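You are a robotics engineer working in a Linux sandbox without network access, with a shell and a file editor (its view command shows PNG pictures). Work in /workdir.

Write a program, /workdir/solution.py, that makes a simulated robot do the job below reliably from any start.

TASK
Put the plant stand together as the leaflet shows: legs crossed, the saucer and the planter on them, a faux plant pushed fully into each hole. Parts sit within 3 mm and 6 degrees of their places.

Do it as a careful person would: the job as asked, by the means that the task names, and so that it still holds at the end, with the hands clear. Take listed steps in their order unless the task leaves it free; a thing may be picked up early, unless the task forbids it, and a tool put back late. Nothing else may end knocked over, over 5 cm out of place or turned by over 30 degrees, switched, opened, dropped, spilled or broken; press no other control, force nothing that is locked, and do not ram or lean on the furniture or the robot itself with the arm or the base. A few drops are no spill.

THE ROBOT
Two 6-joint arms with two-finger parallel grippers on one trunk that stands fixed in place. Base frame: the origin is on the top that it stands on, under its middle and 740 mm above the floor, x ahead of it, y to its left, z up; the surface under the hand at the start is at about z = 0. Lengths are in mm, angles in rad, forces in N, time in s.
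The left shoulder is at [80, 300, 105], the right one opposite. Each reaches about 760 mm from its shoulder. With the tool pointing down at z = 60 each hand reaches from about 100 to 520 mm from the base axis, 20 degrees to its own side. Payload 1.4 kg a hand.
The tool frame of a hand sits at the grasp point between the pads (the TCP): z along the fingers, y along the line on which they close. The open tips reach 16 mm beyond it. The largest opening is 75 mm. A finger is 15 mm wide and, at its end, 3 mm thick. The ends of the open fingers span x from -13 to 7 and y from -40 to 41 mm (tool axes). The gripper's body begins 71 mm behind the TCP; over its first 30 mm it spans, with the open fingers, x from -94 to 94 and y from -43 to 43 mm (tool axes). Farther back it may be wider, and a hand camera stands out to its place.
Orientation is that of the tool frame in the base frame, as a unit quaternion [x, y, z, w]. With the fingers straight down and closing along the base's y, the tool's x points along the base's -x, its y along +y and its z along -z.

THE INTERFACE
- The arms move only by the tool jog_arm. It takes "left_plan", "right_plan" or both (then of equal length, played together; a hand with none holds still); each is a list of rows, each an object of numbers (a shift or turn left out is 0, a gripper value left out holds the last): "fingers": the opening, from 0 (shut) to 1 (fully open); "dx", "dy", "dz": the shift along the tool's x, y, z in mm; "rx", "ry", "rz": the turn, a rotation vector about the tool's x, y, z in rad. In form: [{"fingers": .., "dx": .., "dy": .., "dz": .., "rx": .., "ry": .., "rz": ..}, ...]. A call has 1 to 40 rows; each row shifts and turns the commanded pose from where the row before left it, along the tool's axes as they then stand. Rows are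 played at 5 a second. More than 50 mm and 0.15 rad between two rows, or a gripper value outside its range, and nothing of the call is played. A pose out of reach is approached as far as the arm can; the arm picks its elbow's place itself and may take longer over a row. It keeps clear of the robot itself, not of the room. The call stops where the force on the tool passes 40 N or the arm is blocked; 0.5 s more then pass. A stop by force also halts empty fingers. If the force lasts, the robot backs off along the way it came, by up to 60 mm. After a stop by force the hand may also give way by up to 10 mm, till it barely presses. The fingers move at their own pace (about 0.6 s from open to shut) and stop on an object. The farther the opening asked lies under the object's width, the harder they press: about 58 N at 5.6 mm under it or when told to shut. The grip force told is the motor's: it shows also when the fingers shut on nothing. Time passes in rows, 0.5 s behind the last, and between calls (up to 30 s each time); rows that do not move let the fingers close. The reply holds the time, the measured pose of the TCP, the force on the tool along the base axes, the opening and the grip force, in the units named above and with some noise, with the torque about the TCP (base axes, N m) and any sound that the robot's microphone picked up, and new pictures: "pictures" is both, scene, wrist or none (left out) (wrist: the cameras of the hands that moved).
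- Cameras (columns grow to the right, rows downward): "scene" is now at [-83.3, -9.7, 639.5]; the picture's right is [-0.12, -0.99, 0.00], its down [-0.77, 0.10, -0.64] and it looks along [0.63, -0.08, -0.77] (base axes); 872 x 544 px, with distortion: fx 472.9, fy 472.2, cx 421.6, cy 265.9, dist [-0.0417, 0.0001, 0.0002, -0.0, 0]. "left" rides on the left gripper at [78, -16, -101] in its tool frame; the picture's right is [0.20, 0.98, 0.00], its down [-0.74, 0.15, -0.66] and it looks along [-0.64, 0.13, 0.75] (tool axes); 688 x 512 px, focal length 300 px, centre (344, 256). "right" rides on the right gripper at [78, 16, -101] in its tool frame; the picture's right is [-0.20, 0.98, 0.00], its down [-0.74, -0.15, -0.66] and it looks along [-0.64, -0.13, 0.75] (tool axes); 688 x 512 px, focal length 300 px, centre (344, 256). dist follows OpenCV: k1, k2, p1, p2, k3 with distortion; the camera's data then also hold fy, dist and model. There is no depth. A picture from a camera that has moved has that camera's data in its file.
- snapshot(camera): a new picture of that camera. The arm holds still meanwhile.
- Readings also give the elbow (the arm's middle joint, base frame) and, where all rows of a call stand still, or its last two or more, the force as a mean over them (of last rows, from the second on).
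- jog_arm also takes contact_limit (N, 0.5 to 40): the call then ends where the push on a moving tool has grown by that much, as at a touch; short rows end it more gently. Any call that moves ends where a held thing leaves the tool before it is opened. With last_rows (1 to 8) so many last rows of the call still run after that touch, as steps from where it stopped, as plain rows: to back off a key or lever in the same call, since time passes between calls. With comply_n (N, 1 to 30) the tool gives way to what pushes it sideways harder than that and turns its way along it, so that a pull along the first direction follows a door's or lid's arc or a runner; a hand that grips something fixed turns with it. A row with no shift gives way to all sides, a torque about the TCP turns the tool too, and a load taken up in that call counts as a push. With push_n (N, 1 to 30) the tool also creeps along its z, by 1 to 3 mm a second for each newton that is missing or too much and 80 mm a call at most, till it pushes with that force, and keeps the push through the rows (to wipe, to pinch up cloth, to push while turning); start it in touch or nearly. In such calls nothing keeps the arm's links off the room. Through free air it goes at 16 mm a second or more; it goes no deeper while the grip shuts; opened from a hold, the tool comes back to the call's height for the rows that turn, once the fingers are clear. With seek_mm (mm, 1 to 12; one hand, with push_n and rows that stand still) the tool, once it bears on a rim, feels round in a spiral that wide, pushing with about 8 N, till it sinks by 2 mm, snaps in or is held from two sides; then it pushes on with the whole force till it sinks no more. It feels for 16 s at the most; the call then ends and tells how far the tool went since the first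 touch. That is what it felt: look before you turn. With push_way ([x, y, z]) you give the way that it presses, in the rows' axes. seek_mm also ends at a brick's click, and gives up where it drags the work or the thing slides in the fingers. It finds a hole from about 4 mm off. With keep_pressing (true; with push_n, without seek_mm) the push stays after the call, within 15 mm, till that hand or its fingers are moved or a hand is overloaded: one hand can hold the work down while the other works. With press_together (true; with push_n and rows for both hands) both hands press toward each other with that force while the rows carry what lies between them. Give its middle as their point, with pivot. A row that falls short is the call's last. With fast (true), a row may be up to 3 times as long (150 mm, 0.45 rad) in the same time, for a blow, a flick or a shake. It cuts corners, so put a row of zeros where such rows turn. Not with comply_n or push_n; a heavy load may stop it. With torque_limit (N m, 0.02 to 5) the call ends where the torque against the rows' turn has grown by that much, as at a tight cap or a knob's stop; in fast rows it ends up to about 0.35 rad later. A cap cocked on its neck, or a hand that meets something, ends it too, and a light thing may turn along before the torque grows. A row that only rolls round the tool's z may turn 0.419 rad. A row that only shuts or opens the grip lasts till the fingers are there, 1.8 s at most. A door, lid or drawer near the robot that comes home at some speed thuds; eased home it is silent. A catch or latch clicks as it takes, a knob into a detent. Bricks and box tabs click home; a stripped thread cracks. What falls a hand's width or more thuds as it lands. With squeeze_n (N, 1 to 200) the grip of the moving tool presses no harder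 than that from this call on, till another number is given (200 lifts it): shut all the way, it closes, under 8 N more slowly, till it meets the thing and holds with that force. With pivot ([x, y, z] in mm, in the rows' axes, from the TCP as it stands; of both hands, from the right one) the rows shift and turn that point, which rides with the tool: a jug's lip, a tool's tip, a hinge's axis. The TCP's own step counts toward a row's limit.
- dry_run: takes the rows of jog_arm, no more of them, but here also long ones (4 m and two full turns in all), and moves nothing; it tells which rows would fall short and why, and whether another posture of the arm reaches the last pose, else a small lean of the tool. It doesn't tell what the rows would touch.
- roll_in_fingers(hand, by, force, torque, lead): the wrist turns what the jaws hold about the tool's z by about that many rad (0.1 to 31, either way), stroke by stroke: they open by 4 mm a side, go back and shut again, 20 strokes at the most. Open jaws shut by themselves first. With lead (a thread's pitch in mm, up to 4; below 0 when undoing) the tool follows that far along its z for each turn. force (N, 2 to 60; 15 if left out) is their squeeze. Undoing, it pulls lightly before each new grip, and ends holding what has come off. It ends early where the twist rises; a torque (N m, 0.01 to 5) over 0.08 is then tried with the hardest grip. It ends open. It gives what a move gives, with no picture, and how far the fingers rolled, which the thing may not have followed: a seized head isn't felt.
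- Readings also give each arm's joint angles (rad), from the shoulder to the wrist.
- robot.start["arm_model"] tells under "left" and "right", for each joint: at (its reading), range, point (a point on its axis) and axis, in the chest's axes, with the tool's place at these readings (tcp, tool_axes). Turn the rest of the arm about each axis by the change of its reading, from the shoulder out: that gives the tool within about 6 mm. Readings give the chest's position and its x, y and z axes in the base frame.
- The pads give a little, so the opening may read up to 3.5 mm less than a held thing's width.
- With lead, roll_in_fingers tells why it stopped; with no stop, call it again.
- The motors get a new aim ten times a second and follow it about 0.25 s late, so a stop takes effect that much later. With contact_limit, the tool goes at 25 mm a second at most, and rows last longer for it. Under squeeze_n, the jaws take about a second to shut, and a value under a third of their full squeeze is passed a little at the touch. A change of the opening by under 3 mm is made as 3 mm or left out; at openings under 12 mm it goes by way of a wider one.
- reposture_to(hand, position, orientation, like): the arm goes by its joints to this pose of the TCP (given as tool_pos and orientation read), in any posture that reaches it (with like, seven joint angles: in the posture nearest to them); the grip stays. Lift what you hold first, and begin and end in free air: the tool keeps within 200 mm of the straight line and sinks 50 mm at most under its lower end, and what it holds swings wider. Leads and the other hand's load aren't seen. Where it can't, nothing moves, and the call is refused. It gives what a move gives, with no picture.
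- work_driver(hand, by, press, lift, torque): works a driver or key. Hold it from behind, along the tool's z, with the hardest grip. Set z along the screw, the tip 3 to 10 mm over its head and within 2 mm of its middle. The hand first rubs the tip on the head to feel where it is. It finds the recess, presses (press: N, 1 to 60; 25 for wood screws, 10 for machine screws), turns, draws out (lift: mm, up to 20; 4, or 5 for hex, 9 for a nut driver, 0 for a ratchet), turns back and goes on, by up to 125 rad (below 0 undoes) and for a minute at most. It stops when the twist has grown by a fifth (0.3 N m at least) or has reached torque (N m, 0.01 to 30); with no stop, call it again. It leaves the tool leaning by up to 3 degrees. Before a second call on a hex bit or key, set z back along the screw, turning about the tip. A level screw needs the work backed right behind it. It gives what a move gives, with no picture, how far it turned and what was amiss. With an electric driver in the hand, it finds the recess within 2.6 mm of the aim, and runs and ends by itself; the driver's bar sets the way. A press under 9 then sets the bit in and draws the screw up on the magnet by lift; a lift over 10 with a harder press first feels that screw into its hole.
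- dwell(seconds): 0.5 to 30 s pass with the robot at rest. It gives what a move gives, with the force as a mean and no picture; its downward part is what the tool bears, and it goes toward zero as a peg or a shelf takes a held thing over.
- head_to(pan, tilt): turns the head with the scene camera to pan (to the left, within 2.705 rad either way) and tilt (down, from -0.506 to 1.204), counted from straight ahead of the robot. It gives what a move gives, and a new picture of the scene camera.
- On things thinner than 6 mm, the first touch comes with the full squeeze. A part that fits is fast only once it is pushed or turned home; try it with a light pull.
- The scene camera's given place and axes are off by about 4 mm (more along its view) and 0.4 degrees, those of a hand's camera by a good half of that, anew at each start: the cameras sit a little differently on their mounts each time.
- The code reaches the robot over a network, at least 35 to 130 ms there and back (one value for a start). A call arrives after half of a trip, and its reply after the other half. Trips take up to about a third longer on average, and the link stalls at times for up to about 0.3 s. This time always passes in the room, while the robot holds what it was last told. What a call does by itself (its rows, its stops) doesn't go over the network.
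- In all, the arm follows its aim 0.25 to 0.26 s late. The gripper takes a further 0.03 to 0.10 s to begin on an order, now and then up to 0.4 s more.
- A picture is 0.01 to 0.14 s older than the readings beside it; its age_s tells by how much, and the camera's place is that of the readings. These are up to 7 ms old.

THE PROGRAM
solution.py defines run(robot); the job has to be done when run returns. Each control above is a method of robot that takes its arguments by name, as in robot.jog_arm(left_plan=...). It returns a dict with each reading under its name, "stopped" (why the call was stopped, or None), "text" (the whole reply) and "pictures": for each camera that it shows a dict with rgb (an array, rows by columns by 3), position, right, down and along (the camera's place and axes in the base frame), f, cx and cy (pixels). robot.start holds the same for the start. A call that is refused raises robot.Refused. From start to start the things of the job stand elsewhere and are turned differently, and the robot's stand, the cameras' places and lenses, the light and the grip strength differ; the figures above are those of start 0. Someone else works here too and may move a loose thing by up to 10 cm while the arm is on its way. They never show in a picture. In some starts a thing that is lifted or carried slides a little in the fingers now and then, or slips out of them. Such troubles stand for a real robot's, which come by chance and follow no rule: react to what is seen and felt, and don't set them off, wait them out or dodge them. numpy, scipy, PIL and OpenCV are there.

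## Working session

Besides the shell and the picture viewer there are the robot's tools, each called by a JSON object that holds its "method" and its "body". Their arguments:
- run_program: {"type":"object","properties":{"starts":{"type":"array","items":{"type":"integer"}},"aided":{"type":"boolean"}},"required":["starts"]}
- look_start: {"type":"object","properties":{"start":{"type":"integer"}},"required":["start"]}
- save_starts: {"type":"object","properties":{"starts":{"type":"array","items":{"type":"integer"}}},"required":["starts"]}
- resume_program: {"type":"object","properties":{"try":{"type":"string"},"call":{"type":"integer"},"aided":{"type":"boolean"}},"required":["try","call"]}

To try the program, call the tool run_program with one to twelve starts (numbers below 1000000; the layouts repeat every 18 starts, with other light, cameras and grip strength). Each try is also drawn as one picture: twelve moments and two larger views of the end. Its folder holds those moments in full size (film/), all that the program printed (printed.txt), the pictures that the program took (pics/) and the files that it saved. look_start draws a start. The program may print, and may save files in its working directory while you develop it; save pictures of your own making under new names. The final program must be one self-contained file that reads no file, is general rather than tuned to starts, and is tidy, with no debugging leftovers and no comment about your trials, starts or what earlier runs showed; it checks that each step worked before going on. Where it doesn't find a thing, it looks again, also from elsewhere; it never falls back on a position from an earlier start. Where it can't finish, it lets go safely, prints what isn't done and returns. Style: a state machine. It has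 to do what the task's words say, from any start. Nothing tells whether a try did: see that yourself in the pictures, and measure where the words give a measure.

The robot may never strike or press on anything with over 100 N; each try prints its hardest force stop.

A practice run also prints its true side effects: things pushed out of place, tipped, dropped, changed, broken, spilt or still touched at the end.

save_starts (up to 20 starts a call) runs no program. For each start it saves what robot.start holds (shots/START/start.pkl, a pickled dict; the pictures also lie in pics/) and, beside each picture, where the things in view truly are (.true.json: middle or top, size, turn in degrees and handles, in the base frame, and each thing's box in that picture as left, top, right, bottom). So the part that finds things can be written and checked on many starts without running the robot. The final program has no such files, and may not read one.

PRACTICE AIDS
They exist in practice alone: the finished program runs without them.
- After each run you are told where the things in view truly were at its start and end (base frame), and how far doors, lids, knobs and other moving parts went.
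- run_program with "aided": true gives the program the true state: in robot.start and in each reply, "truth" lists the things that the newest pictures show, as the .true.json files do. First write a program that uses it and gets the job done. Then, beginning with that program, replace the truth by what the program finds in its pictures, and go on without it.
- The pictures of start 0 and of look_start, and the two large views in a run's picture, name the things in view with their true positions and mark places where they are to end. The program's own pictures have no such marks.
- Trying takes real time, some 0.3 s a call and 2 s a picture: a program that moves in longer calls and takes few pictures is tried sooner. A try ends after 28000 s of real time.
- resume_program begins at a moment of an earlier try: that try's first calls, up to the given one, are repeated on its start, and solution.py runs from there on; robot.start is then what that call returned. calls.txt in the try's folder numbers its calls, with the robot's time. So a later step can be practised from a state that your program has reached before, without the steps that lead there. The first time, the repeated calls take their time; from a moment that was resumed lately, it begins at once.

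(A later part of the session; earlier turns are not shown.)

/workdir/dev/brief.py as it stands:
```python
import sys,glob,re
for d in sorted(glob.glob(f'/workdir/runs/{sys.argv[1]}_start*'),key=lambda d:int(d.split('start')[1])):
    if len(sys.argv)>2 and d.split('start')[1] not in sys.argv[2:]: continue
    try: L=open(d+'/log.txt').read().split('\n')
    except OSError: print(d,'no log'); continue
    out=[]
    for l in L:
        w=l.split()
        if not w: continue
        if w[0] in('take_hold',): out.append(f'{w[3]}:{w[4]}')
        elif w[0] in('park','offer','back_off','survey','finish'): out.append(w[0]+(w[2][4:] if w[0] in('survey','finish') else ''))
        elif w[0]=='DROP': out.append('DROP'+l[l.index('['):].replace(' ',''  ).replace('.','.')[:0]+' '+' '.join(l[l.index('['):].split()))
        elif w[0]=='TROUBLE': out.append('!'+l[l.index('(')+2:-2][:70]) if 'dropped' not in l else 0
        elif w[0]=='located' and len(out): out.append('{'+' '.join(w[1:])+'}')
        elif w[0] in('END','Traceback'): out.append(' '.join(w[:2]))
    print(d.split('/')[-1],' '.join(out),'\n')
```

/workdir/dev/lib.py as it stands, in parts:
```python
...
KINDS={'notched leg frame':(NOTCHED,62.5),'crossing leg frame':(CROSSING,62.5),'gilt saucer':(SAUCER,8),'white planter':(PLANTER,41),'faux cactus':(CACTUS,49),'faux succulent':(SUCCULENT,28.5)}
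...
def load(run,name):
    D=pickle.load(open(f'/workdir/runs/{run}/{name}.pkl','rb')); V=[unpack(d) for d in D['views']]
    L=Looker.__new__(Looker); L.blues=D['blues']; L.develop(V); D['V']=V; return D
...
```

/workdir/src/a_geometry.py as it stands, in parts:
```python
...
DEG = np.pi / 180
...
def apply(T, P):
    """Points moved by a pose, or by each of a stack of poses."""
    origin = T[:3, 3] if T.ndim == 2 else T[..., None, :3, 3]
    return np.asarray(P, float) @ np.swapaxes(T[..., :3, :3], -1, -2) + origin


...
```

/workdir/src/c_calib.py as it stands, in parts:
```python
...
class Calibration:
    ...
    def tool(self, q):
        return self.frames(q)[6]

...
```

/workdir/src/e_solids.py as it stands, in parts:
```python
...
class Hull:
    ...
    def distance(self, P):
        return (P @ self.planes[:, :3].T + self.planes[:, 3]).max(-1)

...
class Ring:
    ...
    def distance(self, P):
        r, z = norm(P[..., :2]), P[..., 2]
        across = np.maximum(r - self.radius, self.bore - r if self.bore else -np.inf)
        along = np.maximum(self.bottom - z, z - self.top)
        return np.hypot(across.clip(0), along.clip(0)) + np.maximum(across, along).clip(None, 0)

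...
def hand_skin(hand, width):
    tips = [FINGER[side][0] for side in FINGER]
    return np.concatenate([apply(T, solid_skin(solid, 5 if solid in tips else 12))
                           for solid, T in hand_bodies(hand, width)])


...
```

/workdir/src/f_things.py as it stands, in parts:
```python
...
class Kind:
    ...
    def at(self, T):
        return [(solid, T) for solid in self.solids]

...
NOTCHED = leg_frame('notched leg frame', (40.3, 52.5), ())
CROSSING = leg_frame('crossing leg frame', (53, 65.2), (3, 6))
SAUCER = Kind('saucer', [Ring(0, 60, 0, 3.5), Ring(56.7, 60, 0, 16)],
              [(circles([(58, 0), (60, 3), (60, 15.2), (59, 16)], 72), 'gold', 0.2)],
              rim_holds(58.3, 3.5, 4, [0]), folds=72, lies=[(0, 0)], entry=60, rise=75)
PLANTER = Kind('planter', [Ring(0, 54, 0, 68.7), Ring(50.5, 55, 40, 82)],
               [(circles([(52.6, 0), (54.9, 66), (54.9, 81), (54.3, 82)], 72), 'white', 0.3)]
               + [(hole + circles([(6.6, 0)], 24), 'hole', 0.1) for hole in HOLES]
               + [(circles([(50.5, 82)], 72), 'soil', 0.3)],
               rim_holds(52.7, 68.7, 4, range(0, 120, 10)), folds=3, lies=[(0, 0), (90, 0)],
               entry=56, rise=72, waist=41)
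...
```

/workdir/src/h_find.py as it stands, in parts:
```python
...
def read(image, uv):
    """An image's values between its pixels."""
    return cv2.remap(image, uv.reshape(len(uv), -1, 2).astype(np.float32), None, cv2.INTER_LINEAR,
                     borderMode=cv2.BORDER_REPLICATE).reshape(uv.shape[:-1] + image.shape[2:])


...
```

```bash
cd /workdir/dev; python brief.py 028 | grep . | cut -c1-600; for s in 47 48 50 52 55 56 57 58; do echo == $s; grep -E "shove|offset|^centre" ../runs/028_start$s/log.txt | grep -A1 -B2 shove | grep -v "^--" | sed 's/  */ /g; s/\[ /[/g' | cut -c1-190 | grep -v centre; done
```

```text
028_start47 cros:r !the notched leg frame is not where it was survey85 {notc [72.4 0.1 8.1] t90 | cact [160.2 -1.8 10.6] t94} cros:r park notc:r park notc:r back_off cros:l sauc:r plan:l succ:l !the succulent is not where it was survey405 {succ [ -64.5 -407.3 21.8] t165} succ:r offer succ:l !the cactus has moved cact:r park cact:l finish588 END 1199.5 
028_start48 cros:r sauc:l back_off plan:l succ:l succ:r cact:r finish348 END 685.3 
028_start50 cact:l park cros:l sauc:l plan:l succ:l succ:r cact:l finish337 END 704.4 
028_start52 cact:r park cros:l sauc:l plan:l back_off succ:l succ:r cact:l finish376 END 749.2 
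028_start55 cros:l sauc:l sauc:l back_off plan:l succ:l succ:r cact:l back_off finish377 END 754.9 
028_start56 cact:l park cros:l sauc:l back_off plan:l back_off back_off back_off succ:l succ:r cact:l finish368 END 744.8 
028_start57 cros:r back_off sauc:l plan:l back_off succ:l succ:r cact:r offer cact:l finish348 END 720.3 
028_start58 cros:l sauc:l plan:l succ:r offer succ:l succ:r cact:l finish310 END 663.8 
== 47
 offset [0.4 2.1] true [1. 2.] saucer [1. 1.]
 shove [0.4 2.1] lean49 0.9:-0.3 1.2:-0.4 1.4:-0.3 1.7:0.4 1.9:0.4 2.2:0.4 2.4:0.4 2.7:0.4 2.9:0.5 3.2:0.5 3.4:0.7 3.7:1.0 3.9:1.2 4.2:2.3 0.0:2.9 [0.8 2.8 -0.1] [0.3 0.1 0.2]
 offset [-0.2 0.2] true [0. 0.] saucer [1. 1.]
== 48
 offset [0.5 1. ] true [1. 1.] saucer [0. 1.]
 shove [0.5 1. ] lean19 0.9:0.8 1.1:1.0 1.3:1.0 1.4:1.0 1.6:1.6 0.0:1.2 [0.4 1.2 0.2] [0.2 -0. -0. ]
 offset [0.5 0.9] true [1. 1.] saucer [0. 1.]
 offset [1.9 1.3] true [1.5 2. ] saucer [0.5 1. ]
 shove [1.9 1.3] lean91 0.9:0.1 1.2:0.3 1.4:0.5 1.6:0.8 1.9:0.9 2.1:0.9 2.3:0.8 2.6:1.3 2.8:1.5 3.0:1.4 3.3:1.6 3.5:2.5 0.0:2.7 [3.3 0.1 2.2] [0.3 -0.9 -0.3]
 offset [0.7 0.8] true [0. 2.] saucer [1. 1.]
== 50
== 52
 offset [0.9 -0.8] true [1. 0.] saucer [0. 1.]
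 shove [0.9 -0.8] lean30 0.9:1.9 0.0:1.5 [1.3 -0.9 0.3] [0.1 0.1 -0.2]
 offset [0.8 -0.9] true [1. 0.] saucer [0. 1.]
 offset [1.3 0.5] true [1. 0.] saucer [0. 1.]
 shove [1.3 0.5] lean71 0.9:0.2 1.2:0.4 1.4:0.3 1.7:0.1 1.9:-0.0 2.1:0.7 2.4:0.9 2.6:1.7 0.0:1.8 [1.9 -0.2 1.6] [-0.2 -0.5 0.4]
 offset [-0.3 0.7] true [0.5 0. ] saucer [0.5 1. ]
== 55
 offset [1.2 -0.1] true [1. -1.] saucer [1. -1.]
 shove [1.2 -0.1] lean81 1.0:0.1 1.2:0.2 1.4:0.6 1.7:0.7 1.9:1.2 0.0:1.2 [1.1 -0.9 1.4] [-0.4 -0.2 -0. ]
 offset [0.4 0.2] true [1. 0.] saucer [1. -1.]
== 56
== 57
 offset [0.1 1.1] true [1. 1.5] saucer [1. 1.5]
 shove [0.1 1.1] lean30 1.0:0.7 1.2:1.3 0.0:0.3 [0.4 0.3 0.4] [-0. -0. 0.]
 offset [0.1 1.1] true [1. 1.5] saucer [1. 1.5]
== 58
 offset [1.3 -0.3] true [1. 0.] saucer [0. 0.]
 shove [1.3 -0.3] lean72 0.9:0.3 1.2:0.4 1.4:0.4 1.7:0.6 1.9:0.7 2.1:2.0 0.0:1.9 [2. 0. 1.] [0.1 -0.7 -0.1]
 offset [-0.5 -0.3] true [-1. 0.] saucer [0. 0.]
```

```bash
cd /workdir; sed -n '/^carry/,/^survey/p' runs/028_start47/log.txt | head -22 | cut -c1-230; echo; sed -n '/^carry.*sauc/,/^approach.*plan/p' runs/028_start55/log.txt | cut -c1-200 | sed 's/ yaw-\?0//g'
```

```text
carry 158s call56 cros r w15.4 
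  look3 call60 rls 93 88 58 78 74 29 81 cros [ -4.6   0.3 144.4] t1.4 err[0.4 0.3 0.4] yaw-0 t1 | notc [ 0.3  0.1 62.6] t0.2 err[ 0.3  0.1 -0.4] yaw-0 t0
align 175s call61 cros r w15.4 [ 4.  30.8  1. ]
  look4 call63 rls 92 88 57 60 71 70 77 cros [-2.9  2.5 92.8] t0.7 err[ 0.1  0.5 -0.2] yaw-1 t1 | notc [ 0.3  0.3 62.7] t0.2 err[ 0.3  0.3 -0.3] yaw-0 t0
  settle [ 1.2 -0.5 -0.5  3.2 -1.6  4.5] 3 [0.4 0.3 0.7 0.2 0.1 0.2]
  look5 call68 rls 91 89 55 70 76 65 73 cros [-0.3  0.5 97. ] t1.8 err[0.7 0.5 0. ] yaw0 t2 | notc [ 0.2  0.2 62.5] t0.2 err[ 0.2  0.2 -0.5] yaw-0 t0
lower 180s call68 cros r w15.4 [ 0.4 34.5  1.9]
seat 186s call70 cros r w15.4 [ 8.6 11.2  2.6]
  look6 call72 rls 86 87 61 62 78 67 69 cros [ 9.3  0.5 73.5] t2.2 err[ 0.3  0.5 -0.5] yaw-0 t3 | notc [14.6  0.4 62.6] t13.7 err[-0.4  0.4 -0.4] yaw-0 t13
  press 6 [-0.1  0.2  0.   0.6 -0.1 -0.6]
  look7 call78 rls 89 88 51 60 77 66 74 cros [ 9.2  0.4 73.5] t2.3 err[ 0.2  0.4 -0.5] yaw-0 t3 | notc [17.9  0.4 61.9] t16.2 err[-0.1  0.4 -0.1] yaw-0 t16
release 194s call78 cros r w15.4 [ 4.1 11.   2.5]
  look8 call83 rls -- 87 63 70 75 61 -- cros [36.6  0.8 62.3] t0.1 err[ 0.6  0.8 -0.7] yaw0 t0
  TROUBLE Trouble('the notched leg frame is not where it was')
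recover 204s call83 cros r w28.3 
choose 211s call85 cros r w28.3 
survey 211s call85 cros r w28.3 
carry 399s call170 notc r w15.2 
  look21 call175 rls 89 84 61 63 80 47 52 notc [  0.4  -4.2 146.3] t1.9 err[ 0.4 -0.2  1.3] yaw-0 t2
align 417s call176 notc r w15.0 [ 2.8 25.8  3. ]
  look22 call178 rls 87 89 58 63 78 29 61 notc [ 0.1 -2.8 88.3] t2.9 err[1.1 0.2 1.3] yaw0 t3
  settle [ 1.8 -1.2 -0.1  0.5  4.9  9. ] 5 [-0.9 -0.6 -0.6  0.2 -0.2 -1.4]

carry 228s call101 sauc l w5.5 
  look11 call106 lrs 89 81 86 55 81 60 53 sauc [  8.7   1.4 150.3] t1.6 err[0.7 0.4 0.3] t2 | cros [ 0.8 -0.1 62.8] t0.1 err[ 0.8 -0.1 -0.2] t0
align 248s call107 sauc l w5.5 [ 5.2 65.9 11. ]
  look12 call109 lrs 89 86 85 61 81 60 52 sauc [ -0.9   5.3 139.4] t10.9 err[0.1 0.3 0.4] t11 | cros [ 0.4 -0.  62.7] t0.1 err[ 0.4 -0.  -0.3] t0
  settle [-1.1 -1.4 -0.7 -2.3 -3.9  9.1] 3 [ 0.6 -0.6 -0.3 -0.1 -0.5 -0.3]
  look13 call114 lrs 92 84 85 59 81 60 52 sauc [ -3.2   1.8 148.4] t12.3 err[0.8 0.8 0.4] t12 | cros [ 0.5  0.2 62.8] t0.2 err[ 0.5  0.2 -0.2] t0
lower 255s call114 sauc l w5.5 [ 3.8 74.8 12.3]
seat 262s call116 sauc l w5.5 [0.5 0.8 0.8]
  look14 call118 lrs 92 87 87 66 81 60 78 sauc [-0.3  0.8 74.7] t0.5 err[ 0.7 -0.2  0.7] t0 | cros [ 0.5  0.5 62.8] t0.2 err[ 0.5  0.5 -0.2] t0
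release 263s call118 sauc l w5.5 [0.8 1.1 0.5]
  look15 call123 lrs 92 86 88 65 81 60 80 sauc [-2.4 -4.4 74.4] t0.4 err[0.6 0.6 0.4] t0 | cros [-1.1 -2.8 62.5] t0.2 err[ 0.9  0.2 -0.5] t0
choose 272s call123 sauc l w21.5 [2.  0.8 0.4]
approach 272s call123 sauc l w21.5 
  look16 call128 ls 90 79 87 64 81 58 77 sauc [-3.  -4.3 74.7] t0.2 err[0.  0.7 0.7] t0
  look17 call131 ls 91 76 85 64 81 60 73 sauc [-3.  -4.2 74.7] t0.3 err[0.  0.8 0.7] t0
  settle [ 0.1  0.  -0.6 -1.2 -2.2  0. ] 1 [ 1.2 -0.5 -0.2 -0.2  0.7 -0.1]
  settle [-0.1 -0.1 -0.5  0.5 -3.6  0.1] 2 [ 1.2 -0.2  0.  -0.3  0.1 -0.6]
take_hold 293s call135 sauc l w21.5 
seat 300s call137 sauc l w5.7 [1.9 3.1 1.4]
  look18 call139 lrs 92 85 87 62 81 57 78 sauc [-3.1 -1.8 74.7] t0.2 err[-0.1  0.2  0.7] t0 | cros [-1.4 -2.8 62.6] t0.2 err[ 0.6  0.2 -0.4] t0
back_off 300s call139 sauc l w5.7 [2.  1.1 0.2]
align 303s call140 sauc l w5.7 [2.1 2.2 0.2]
  look19 call142 lrs 91 86 88 64 81 57 77 sauc [-3.2 -1.4 75.3] t1.0 err[-0.2  0.6  0.3] t1 | cros [-1.4 -2.6 62.5] t0.1 err[ 0.6  0.4 -0.5] t0
  settle [-1.2 -0.4  1.5  2.1 -1.5  3.3] 4 [-0.8 -0.4 -0.8 -0.1  0.   1. ]
  look20 call148 lrs 93 87 86 64 81 60 59 sauc [-1.1 -2.8 77. ] t1.0 err[-0.1  0.2  1. ] t1 | cros [-1.4 -2.8 62.7] t0.2 err[ 0.6  0.2 -0.3] t0
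lower 310s call148 sauc l w5.7 [0.3 3.4 1. ]
seat 314s call149 sauc l w5.7 [0.4 0.5 1. ]
  look21 call151 lrs 92 85 84 63 81 63 76 sauc [-1.1 -2.3 74.9] t0.8 err[-0.1  0.7 -0.1] t1 | cros [-1.6 -2.8 62.5] t0.2 err[ 0.4  0.2 -0.5] t0
release 314s call151 sauc l w5.7 [0.6 1.3 0.8]
  look22 call156 lrs 91 86 89 59 81 57 81 sauc [-0.7 -2.4 74.9] t0.3 err[0.3 0.6 0.9] t0 | cros [-1.3 -2.7 62.7] t0.1 err[ 0.7  0.3 -0.3] t0
choose 324s call156 sauc l w21.7 [0.6 1.3 0.3]
approach 324s call156 plan l w21.7 
```

```bash
cd /workdir/dev; cat > r6.py <<'E'
from lib import *
for d in sorted(glob.glob('/workdir/runs/02[678]_start*')):
    L=open(d+'/log.txt').read().split('\n')
    for i,l in enumerate(L):
        if l.startswith('release') and l.split()[3] in sys.argv[1:] and L[i+1].strip().startswith('look'):
            n=int(L[i+1].split()[0][4:]); k={'sauc':2,'plan':3}[l.split()[3]]; kind=[0,0,SAUCER,PLANTER][k]
            try: a,b,c=[pickle.load(open(f'{d}/look{j:03d}.pkl','rb')) for j in (n-1,n,n+1)]
            except OSError: continue
            hand=l.split()[4]; tool=a['tools'][hand=='r']; T0=b['things'][k][1]; T1=c['things'][k][1]
            tips=apply(tool,[[x,y,15.4] for x in(-6,6.6) for y in (-2,2,-11,11)])
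            floor=T0[2,3]+(3.5 if k==2 else 68.7)
            name=list(KINDS)[k]; t=lambda r,nm:[np.array(u['centre'][:2]) for u in r['truth'] if u['name']==nm]
            mv=[(t(b,nm)[0]-t(a,nm)[0]) if t(a,nm) and t(b,nm) else '' for nm in (name,'crossing leg frame')]
            posts=NOTCHED.at(b['things'][0][1])+CROSSING.at(b['things'][1][1])
            print(d[-11:],l.split()[3],hand,l.split()[5],f'az{np.arctan2(tool[1,3],tool[0,3])/DEG:.0f} tip{tips[:,2].min()-floor:.1f} posts{distance(posts,apply(tool,hand_skin("left",22))).min():.1f} lean{np.arccos(-tool[2,2])/DEG:.0f} y_z{tool[2,1]:.2f}',*mv)
E
export OMP_NUM_THREADS=1 OPENBLAS_NUM_THREADS=1; python r6.py sauc; python r6.py plan | awk '{print $1,$6,$7,$8,$10,$11,$12,$13,$14,$15}' | column -c 160
```

```text
026_start36 sauc l w5.3 az-146 tip2.5 posts10.7 lean18 y_z0.05 [0. 0.] [-1.  0.]
026_start37 sauc l w6.0 az60 tip2.4 posts8.2 lean10 y_z-0.03 [0. 0.] [0. 0.]
026_start38 sauc l w5.9 az-152 tip1.5 posts8.2 lean10 y_z0.01 [0. 0.] [0. 0.]
026_start39 sauc l w5.8 az-144 tip1.6 posts9.2 lean22 y_z0.05 [0. 0.] [0. 0.]
026_start40 sauc l w5.7 az-148 tip2.2 posts9.4 lean20 y_z0.04 [0. 0.] [0. 0.]
026_start41 sauc l w5.9 az154 tip1.4 posts7.9 lean11 y_z-0.03 [0. 0.] [0. 0.]
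026_start42 sauc l w5.9 az62 tip1.4 posts9.3 lean19 y_z-0.02 [0. 1.] [0. 0.]
026_start43 sauc r w5.6 az-56 tip4.1 posts10.3 lean20 y_z0.01 [ 0. -1.] [0. 0.]
026_start44 sauc l w5.8 az-148 tip3.8 posts10.9 lean20 y_z0.02 [0. 0.] [0. 0.]
026_start45 sauc r w5.7 az-58 tip2.8 posts10.5 lean17 y_z0.04 [0. 0.] [0. 0.]
027_start40 sauc l w5.7 az-145 tip1.7 posts9.3 lean20 y_z0.04 [0. 0.] [0. 0.]
027_start46 sauc l w5.5 az-149 tip2.1 posts9.3 lean19 y_z0.04 [0. 0.] [0. 0.]
027_start47 sauc r w5.9 az146 tip1.3 posts8.6 lean20 y_z-0.06 [0. 0.] [0. 0.]
027_start48 sauc l w5.5 az-146 tip3.1 posts9.7 lean21 y_z0.02 [0. 0.] [0. 0.]
027_start49 sauc l w5.6 az-153 tip2.0 posts9.0 lean10 y_z0.05 [3. 2.] [2. 0.]
027_start50 sauc l w6.2 az-152 tip2.9 posts8.7 lean9 y_z0.01 [0. 0.] [0. 0.]
027_start51 sauc l w5.8 az-144 tip1.4 posts9.5 lean22 y_z0.06 [0. 0.] [0. 0.]
027_start52 sauc l w5.6 az59 tip1.4 posts8.8 lean20 y_z-0.05 [0. 0.] [0. 0.]
027_start53 sauc l w6.0 az-155 tip4.1 posts8.6 lean9 y_z0.02 [0. 0.] [0. 0.]
027_start54 sauc l w5.7 az-144 tip3.4 posts9.1 lean20 y_z0.04 [0. 0.] [0. 0.]
028_start47 sauc r w5.5 az146 tip2.9 posts9.3 lean21 y_z-0.05 [0. 0.] [0. 0.]
028_start48 sauc l w5.8 az151 tip2.8 posts8.6 lean10 y_z-0.04 [0. 0.] [0. 0.]
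028_start50 sauc l w5.9 az-144 tip2.8 posts8.9 lean20 y_z0.03 [-1.  0.] [0. 0.]
028_start52 sauc l w5.9 az-147 tip1.2 posts8.9 lean20 y_z0.03 [0. 0.] [0. 0.]
028_start55 sauc l w5.5 az62 tip2.0 posts8.2 lean11 y_z-0.06 [-2. -6.] [-2. -3.]
028_start55 sauc l w5.7 az54 tip2.4 posts9.1 lean21 y_z-0.03 [0. 0.] [0. 0.]
028_start56 sauc l w6.0 az-152 tip1.6 posts8.5 lean10 y_z0.05 [0. 0.] [0. 0.]
028_start57 sauc l w5.8 az-149 tip1.9 posts9.5 lean20 y_z0.03 [0. 0.] [0. 1.]
028_start58 sauc l w5.5 az-150 tip2.8 posts10.6 lean19 y_z0.02 [0. 0.] [0. 0.]bash: column: command not found
```

```bash
cd /workdir; ls; wc -l src/*; cat src/m_job.py
```

```text
__pycache__
dev
pics
runs
shots
solution.py
src
src_v1
src_v2
src_v3
start0
   156 src/a_geometry.py
   234 src/b_vision.py
    82 src/c_calib.py
   185 src/d_arm.py
   128 src/e_solids.py
   156 src/f_things.py
   194 src/g_paths.py
   250 src/h_find.py
   179 src/j_eyes.py
   247 src/k_plans.py
   323 src/m_job.py
     2 src/z_run.py
  2136 total
# ---------------------------------------------------------------- the job

class Builder(Planner):
    """The job as a state machine: each state takes one step, checks it and returns the next."""

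    def __init__(self, robot):
        super().__init__(robot, place_board(robot.start['pictures']['scene']), robot.start)
        self.calibrated = False
        self.surveys = self.seatings = 0
        self.arm = self.thing = self.hold = self.grasp = self.goal = None
        self.way, self.height = Z, HOVER

    def run(self):
        state, troubles = self.start, 0
        while state:
            try:
                state = state()
            except Exception as trouble:
                print(f'{state.__name__}: {trouble}')
                troubles += 1
                state = None if state == self.finish else self.recover if troubles < 40 else self.finish
        missing = [thing.kind.name for thing in self.things if not thing.done]
        print('Not in place: ' + ', '.join(missing) if missing else 'The plant stand is put together.')

    def start(self):
        """Lift both hands from where they start, which may be close above a part."""
        for arm in self.arms:
            poses = [tool_pose(arm.T[:3, 3] + up * Z, heading(self.base), lean)
                     for up, lean in ((20, 0), (60, 0.25), (110, 0.45))]
            self.follow(arm, arm.model.solve(np.array(poses)), 20)
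            self.anchor(arm)
        return self.learn

    def learn(self):
        """Calibrate both arms on the board's grid, and find the parts in the same pictures."""
        views = []
        for arm in self.arms:
            self.rest(self.other(arm))
            self.rest(arm)
            views += self.calibrate(arm)
        self.calibrated = True
        self.rest(self.arms[1])
        self.locate(views + self.look([]))
        return self.choose

    def survey(self):
        """Look for what is lost: first round where it was, then everywhere, each time from new places."""
        self.surveys += 1
        if self.surveys > 4:
            return self.finish
        last, views = self.lost()[0].last_rest, []
        for arm in self.arms:
            self.rest(arm)
        for arm in self.arms:
            spots = np.array(list(product((-210, -70, 70), SIDE[arm.hand] * np.array([40, 200, 360]))))
            spots = spots + self.random.normal(0, 35, spots.shape)
            if self.surveys == 1 and last is not None:
                spots = last[:2, 3] + circles([(45, 0)], 3)[:, :2]
            for k, _ in enumerate(self.tour(arm, () if arm.held else spots)):
                views += self.look([arm], k == 2)
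            self.rest(arm)
        views += self.look([])
        self.update(views)
        self.locate(views)
        return self.choose

    def choose(self):
        """Pick the next part in the leaflet's order, and the hand and the grasp for it."""
        if self.lost():
            return self.survey
        self.surveys = 0
        self.judge()
        for arm in self.arms:
            if arm.held:
                self.arm, self.thing = arm, arm.held
                return self.decide
        for thing in self.agenda():
            cost, *choice = self.fetching(thing)
            if np.isfinite(cost):
                self.way, self.height, self.arm, self.hold, spin = choice
                self.thing, self.grasp = thing, thing.kind.turns[spin] @ thing.kind.grasps[self.hold]
                thing.tries.append((self.arm, thing.T @ self.grasp))
                return self.approach
        return self.finish

    def approach(self):
        """Come down to the grasp, looking on the way whether the part is still there."""
        arm, thing = self.arm, self.thing
        if not self.other(arm).held:
            self.rest(self.other(arm))
        goal = planned = self.where(thing) @ self.grasp
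        away = lambda length: shift(*length * self.way) @ goal
        self.grip(arm, thing.kind.openings[self.hold])
        self.travel(arm, arm.model.solve(away(self.height)))
        for height in (0.5 * self.height, 0):
            self.observe([arm], thing)
            goal = self.where(thing) @ self.grasp
            Q = arm.model.solve(goal[None])
            if (norm(gap(planned, goal)[3:]) > 12 or joint_room(Q) < 0
                    or self.room(arm, Q, self.obstacles(arm, (thing, self.other(arm)))) < 0):
                raise Trouble(f'the {thing.kind.name} has moved')
            if not height:
                self.settle(arm, away(0.5 * self.height), allowed=spread(1.5, [1, 1, 5]), tries=4)
            self.glide(arm, away(height))
        if norm(self.settle(arm, goal, allowed=spread(1.5, 1), tries=5)[3:]) > 4:
            raise Trouble(f'the hand does not get to the {thing.kind.name}')
        return self.take_hold

    def take_hold(self):
        """Shut the fingers, check their width, and lift the part or take it from the other hand."""
        arm, thing, kind = self.arm, self.thing, self.thing.kind
        giver, engaged, width = self.holder(thing), self.engaged(thing), kind.widths[self.hold]
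        self.grip(arm, 0, kind.squeeze)
        if arm.width < EMPTY or abs(arm.width - width) > 6 + width / 15:
            self.grip(arm, kind.openings[self.hold])
            raise Trouble(f'the fingers missed the {kind.name}')
        thing.last_rest = thing.last_rest if giver else thing.T
        arm.held, thing.T, thing.done, self.seatings = thing, inv(self.grasp), False, 0
        if giver:
            giver.held = None
            self.grip(giver, kind.openings[thing.hold])
            self.glide(giver, shift(*-HOVER * self.where(thing)[:3, 2]) @ giver.T)
        thing.hold = self.hold
        if engaged:
            self.watch()
            return self.seat
        self.back_away(arm, 10 if giver else 25, self.way)
        return self.decide

    def decide(self):
        """See how the part sits in the hand, and whether it can go to its place like that."""
        arm, thing = self.arm, self.thing
        self.update(self.look([arm]), [thing])
        if self.lost():
            return self.survey
        self.rest(self.other(arm))
        if thing.match > FAINT and self.due(thing) and self.vacant(thing) and np.isfinite(thing.kind.costs[thing.hold]):
            cost, self.goal = self.aim(arm, self.places()[thing], thing.kind.rise, -0.4)
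            if np.isfinite(cost):
                return self.carry
            if thing.kind.by_stem[thing.hold]:
                return self.offer
        return self.park

    def offer(self):
        """Hold a plant out by its stem, for the other hand to take by the head."""
        meeting = self.meeting(self.arm)
        if not meeting:
            return self.park
        posture, self.hold, spin = meeting
        self.travel(self.arm, posture)
        self.observe([self.arm], self.thing)
        self.arm, self.grasp = self.other(self.arm), self.thing.kind.turns[spin] @ self.thing.kind.grasps[self.hold]
        self.way, self.height = Z, HOVER
        return self.approach

    def park(self):
        """Set the part down on a free spot of the board."""
        arm, tool = self.arm, self.parking(self.arm)
        self.travel(arm, arm.model.solve(raised(tool, HOVER)))
        self.glide(arm, raised(tool, 10))
        self.settle(arm, raised(tool, 10), allowed=spread(2, 3), tries=3)
        self.swing(arm, np.zeros(3), tool[2, 3] - 2 - arm.T[2, 3], False)
        self.let_go(arm, HOVER)
        self.observe([arm], self.thing)
        return self.choose

    def target(self):
        """The tool pose, near the present one, that puts the held part in its place."""
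        cost, tool = self.aim(self.arm, self.places()[self.thing], 0.45 * self.thing.kind.rise, -1.2, steady=True)
        if np.isinf(cost):
            raise Trouble(f'the {self.thing.kind.name} does not get to its place as it is held')
        return tool

    def joint(self):
        """The point of the held part that meets the part below, in the tool frame."""
        return apply(self.thing.T, self.thing.kind.joint)

    def lead_in(self):
        """The tool pose at self.height from which the shoulder alone swings the part in."""
        arm, kind = self.arm, self.thing.kind
        straight = kind.entry - 4 if kind.pushes else 0
        posture = arm.model.solve(raised(self.target(), straight))
        return arm.model.tool(arm.swung(posture, self.joint(), self.height - straight))

    def watch(self, elsewhere=False):
        """Bring the other hand's camera to see the part go in, from across the first one's view."""
        arm, other, thing, tool = self.arm, self.other(self.arm), self.thing, self.target()
        postures = arm.model.solve(np.array([raised(tool, share * thing.kind.rise) for share in (0, 0.5, 1)]))
        points = apply(raised(tool, 10) @ thing.T, thing.kind.skin[::len(thing.kind.skin) // 40])
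        sight = lambda T: unit(points.mean(0) - T[..., :3, 3])
        first, last = sight(tool @ arm.model.mount), sight(other.T @ other.model.mount)
        across = lambda T: 2 * (sight(T) @ first)**2 + 4 * elsewhere * (sight(T) @ last)**8
        self.viewpoint(other, points, (150, 340), (15, 55), across, thing,
                       [body for q in postures[joint_room(postures) > -1] for body in arm_bodies(arm, q)])

    def inspect(self):
        """Measure the held part and the one it goes onto with all cameras."""
        k = min(self.things.index(self.thing), 4)
        self.observe([self.arm, self.other(self.arm)], self.thing, *self.things[k - 1:k])

    def carry(self):
        """Bring the part over its place."""
        arm, kind = self.arm, self.thing.kind
        self.skim(arm, self.goal)
        self.travel(arm, arm.model.solve(raised(self.goal, kind.rise)))
        self.watch()
        self.height = 1.15 * kind.entry + 6
        self.inspect()
        self.glide(arm, self.lead_in())
        return self.align

    def align(self):
        """Look and step in turn till the part is lined up."""
        arm, play = self.arm, self.thing.kind.play
        allowed = spread(1.8, [play, play, 4])
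        for patience in (1, 1.2, 1.4, 1.7, 2, 3):
            self.inspect()
            goal, point = self.lead_in(), shift(*self.joint())
            error = max(norm((gap(arm.T @ point, goal @ point) / allowed).reshape(2, 3)))
            if error < patience:
                return self.lower
            if error > 8 / play:
                self.glide(arm, goal)
            self.settle(arm, goal, self.joint(), 0.7 * patience * allowed)
        raise Trouble(f'the {self.thing.kind.name} does not line up')

    def lower(self):
        """Swing the part in, a little way at first, and go on only if nothing holds it up.

        A stem gets a second, longer push, as the mouth of its hole guides it in.
        """
        arm, kind, tool, point = self.arm, self.thing.kind, self.target(), self.joint()
        height = lambda: apply(arm.T, point)[2] - apply(tool, point)[2]
        if height() > kind.entry:
            self.swing(arm, point, kind.entry - 9 - height(), False)
            if kind.is_plant and height() > kind.entry - 4:
                self.glide(arm, raised(tool, 4), 6, False)
            if height() > kind.entry - 4:
                return self.back_off
        if kind.pushes:
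            self.glide(arm, raised(tool, -2), 6, False)
        else:
            self.swing(arm, point, -2.5 - height(), False)
        return self.seat

    def seat(self):
        """Push the part home if it needs that, and see whether it is in its place."""
        arm, thing, kind = self.arm, self.thing, self.thing.kind
        for force in kind.pushes or (0,):
            if force and self.engaged(thing):
                self.press(arm, self.joint(), force)
            self.inspect()
            if self.misfit(thing)[1] < 1.7:
                break
        if self.engaged(thing) and (kind.pushes or self.seatings > 2 or (self.misfit(thing) < [1.1, 2, 3]).all()):
            return self.centre if kind.is_plant else self.release
        return self.back_off

    def centre(self):
        """Slide the planter, which gives way a little to each stem, back to the stand's middle by the held plant."""
        for patience in (1.1, 1.3, 1.6, 2):
            offset = self.offset(self.things[3]) * LEVEL
            if norm(offset) < patience:
                break
            self.shove(self.arm, self.joint(), offset.clip(-2.5, 2.5))
            self.inspect()
        return self.release

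    def back_off(self):
        """Raise the part for another try: just off its seat if it is in, else clear, to be seen from elsewhere."""
        arm, thing, kind = self.arm, self.thing, self.thing.kind
        self.seatings += 1
        stays_in = self.engaged(thing) and not kind.pushes
        self.height = 5 if stays_in else 1.15 * kind.entry + 6
        self.swing(arm, self.joint(), self.height - self.misfit(thing)[1], False)
        if self.seatings > 6:
            return self.park
        if not stays_in:
            self.watch(elsewhere=True)
        return self.align

    def let_go(self, arm, rise):
        thing = arm.held
        thing.T, arm.held = self.where(thing), None
        self.grip(arm, thing.kind.releases[thing.hold], thing.kind.squeeze)
        self.swing(arm, np.zeros(3), 12)
        self.lift(arm, rise - 12)

    def release(self):
        """Let go, draw back and measure how the part has come to rest."""
        thing = self.thing
        self.let_go(self.arm, thing.kind.rise)
        thing.T = shift(*apply(thing.T, thing.kind.middle)) @ turn(2, heading(thing.T)) @ shift(*-thing.kind.middle)
        self.inspect()
        return self.choose

    def recover(self):
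        """After any trouble: note what has slipped out, get clear and take up the thread."""
        self.take(self.robot.dwell(seconds=1))
        for arm in sorted(self.arms, key=lambda arm: bool(arm.held)):
            thing = arm.held
            if thing and arm.width < EMPTY:
                thing.T, thing.last_rest, arm.held = None, self.where(thing), None
            if self.room(arm, arm.q[None], self.obstacles(arm, (self.other(arm),))) < MARGIN:
                self.back_away(arm, HOVER, self.way)
            if arm.adrift:
                self.anchor(arm)
        return self.choose if self.calibrated else self.learn

    def finish(self):
        """Set down what is still held, and take the hands away."""
        for arm in self.arms:
            if arm.held:
                drops = np.arange(0, 400, 4.0)
                points = apply(raised(self.where(arm.held), -drops), arm.held.kind.skin)
                touch = distance(GROUND + self.fixtures + self.parts([arm.held]), points).min(1) < 2
                self.glide(arm, raised(arm.T, -drops[touch.argmax()]), 6, False)
                self.let_go(arm, HOVER)
        for arm in self.arms:
            self.rest(arm)
```

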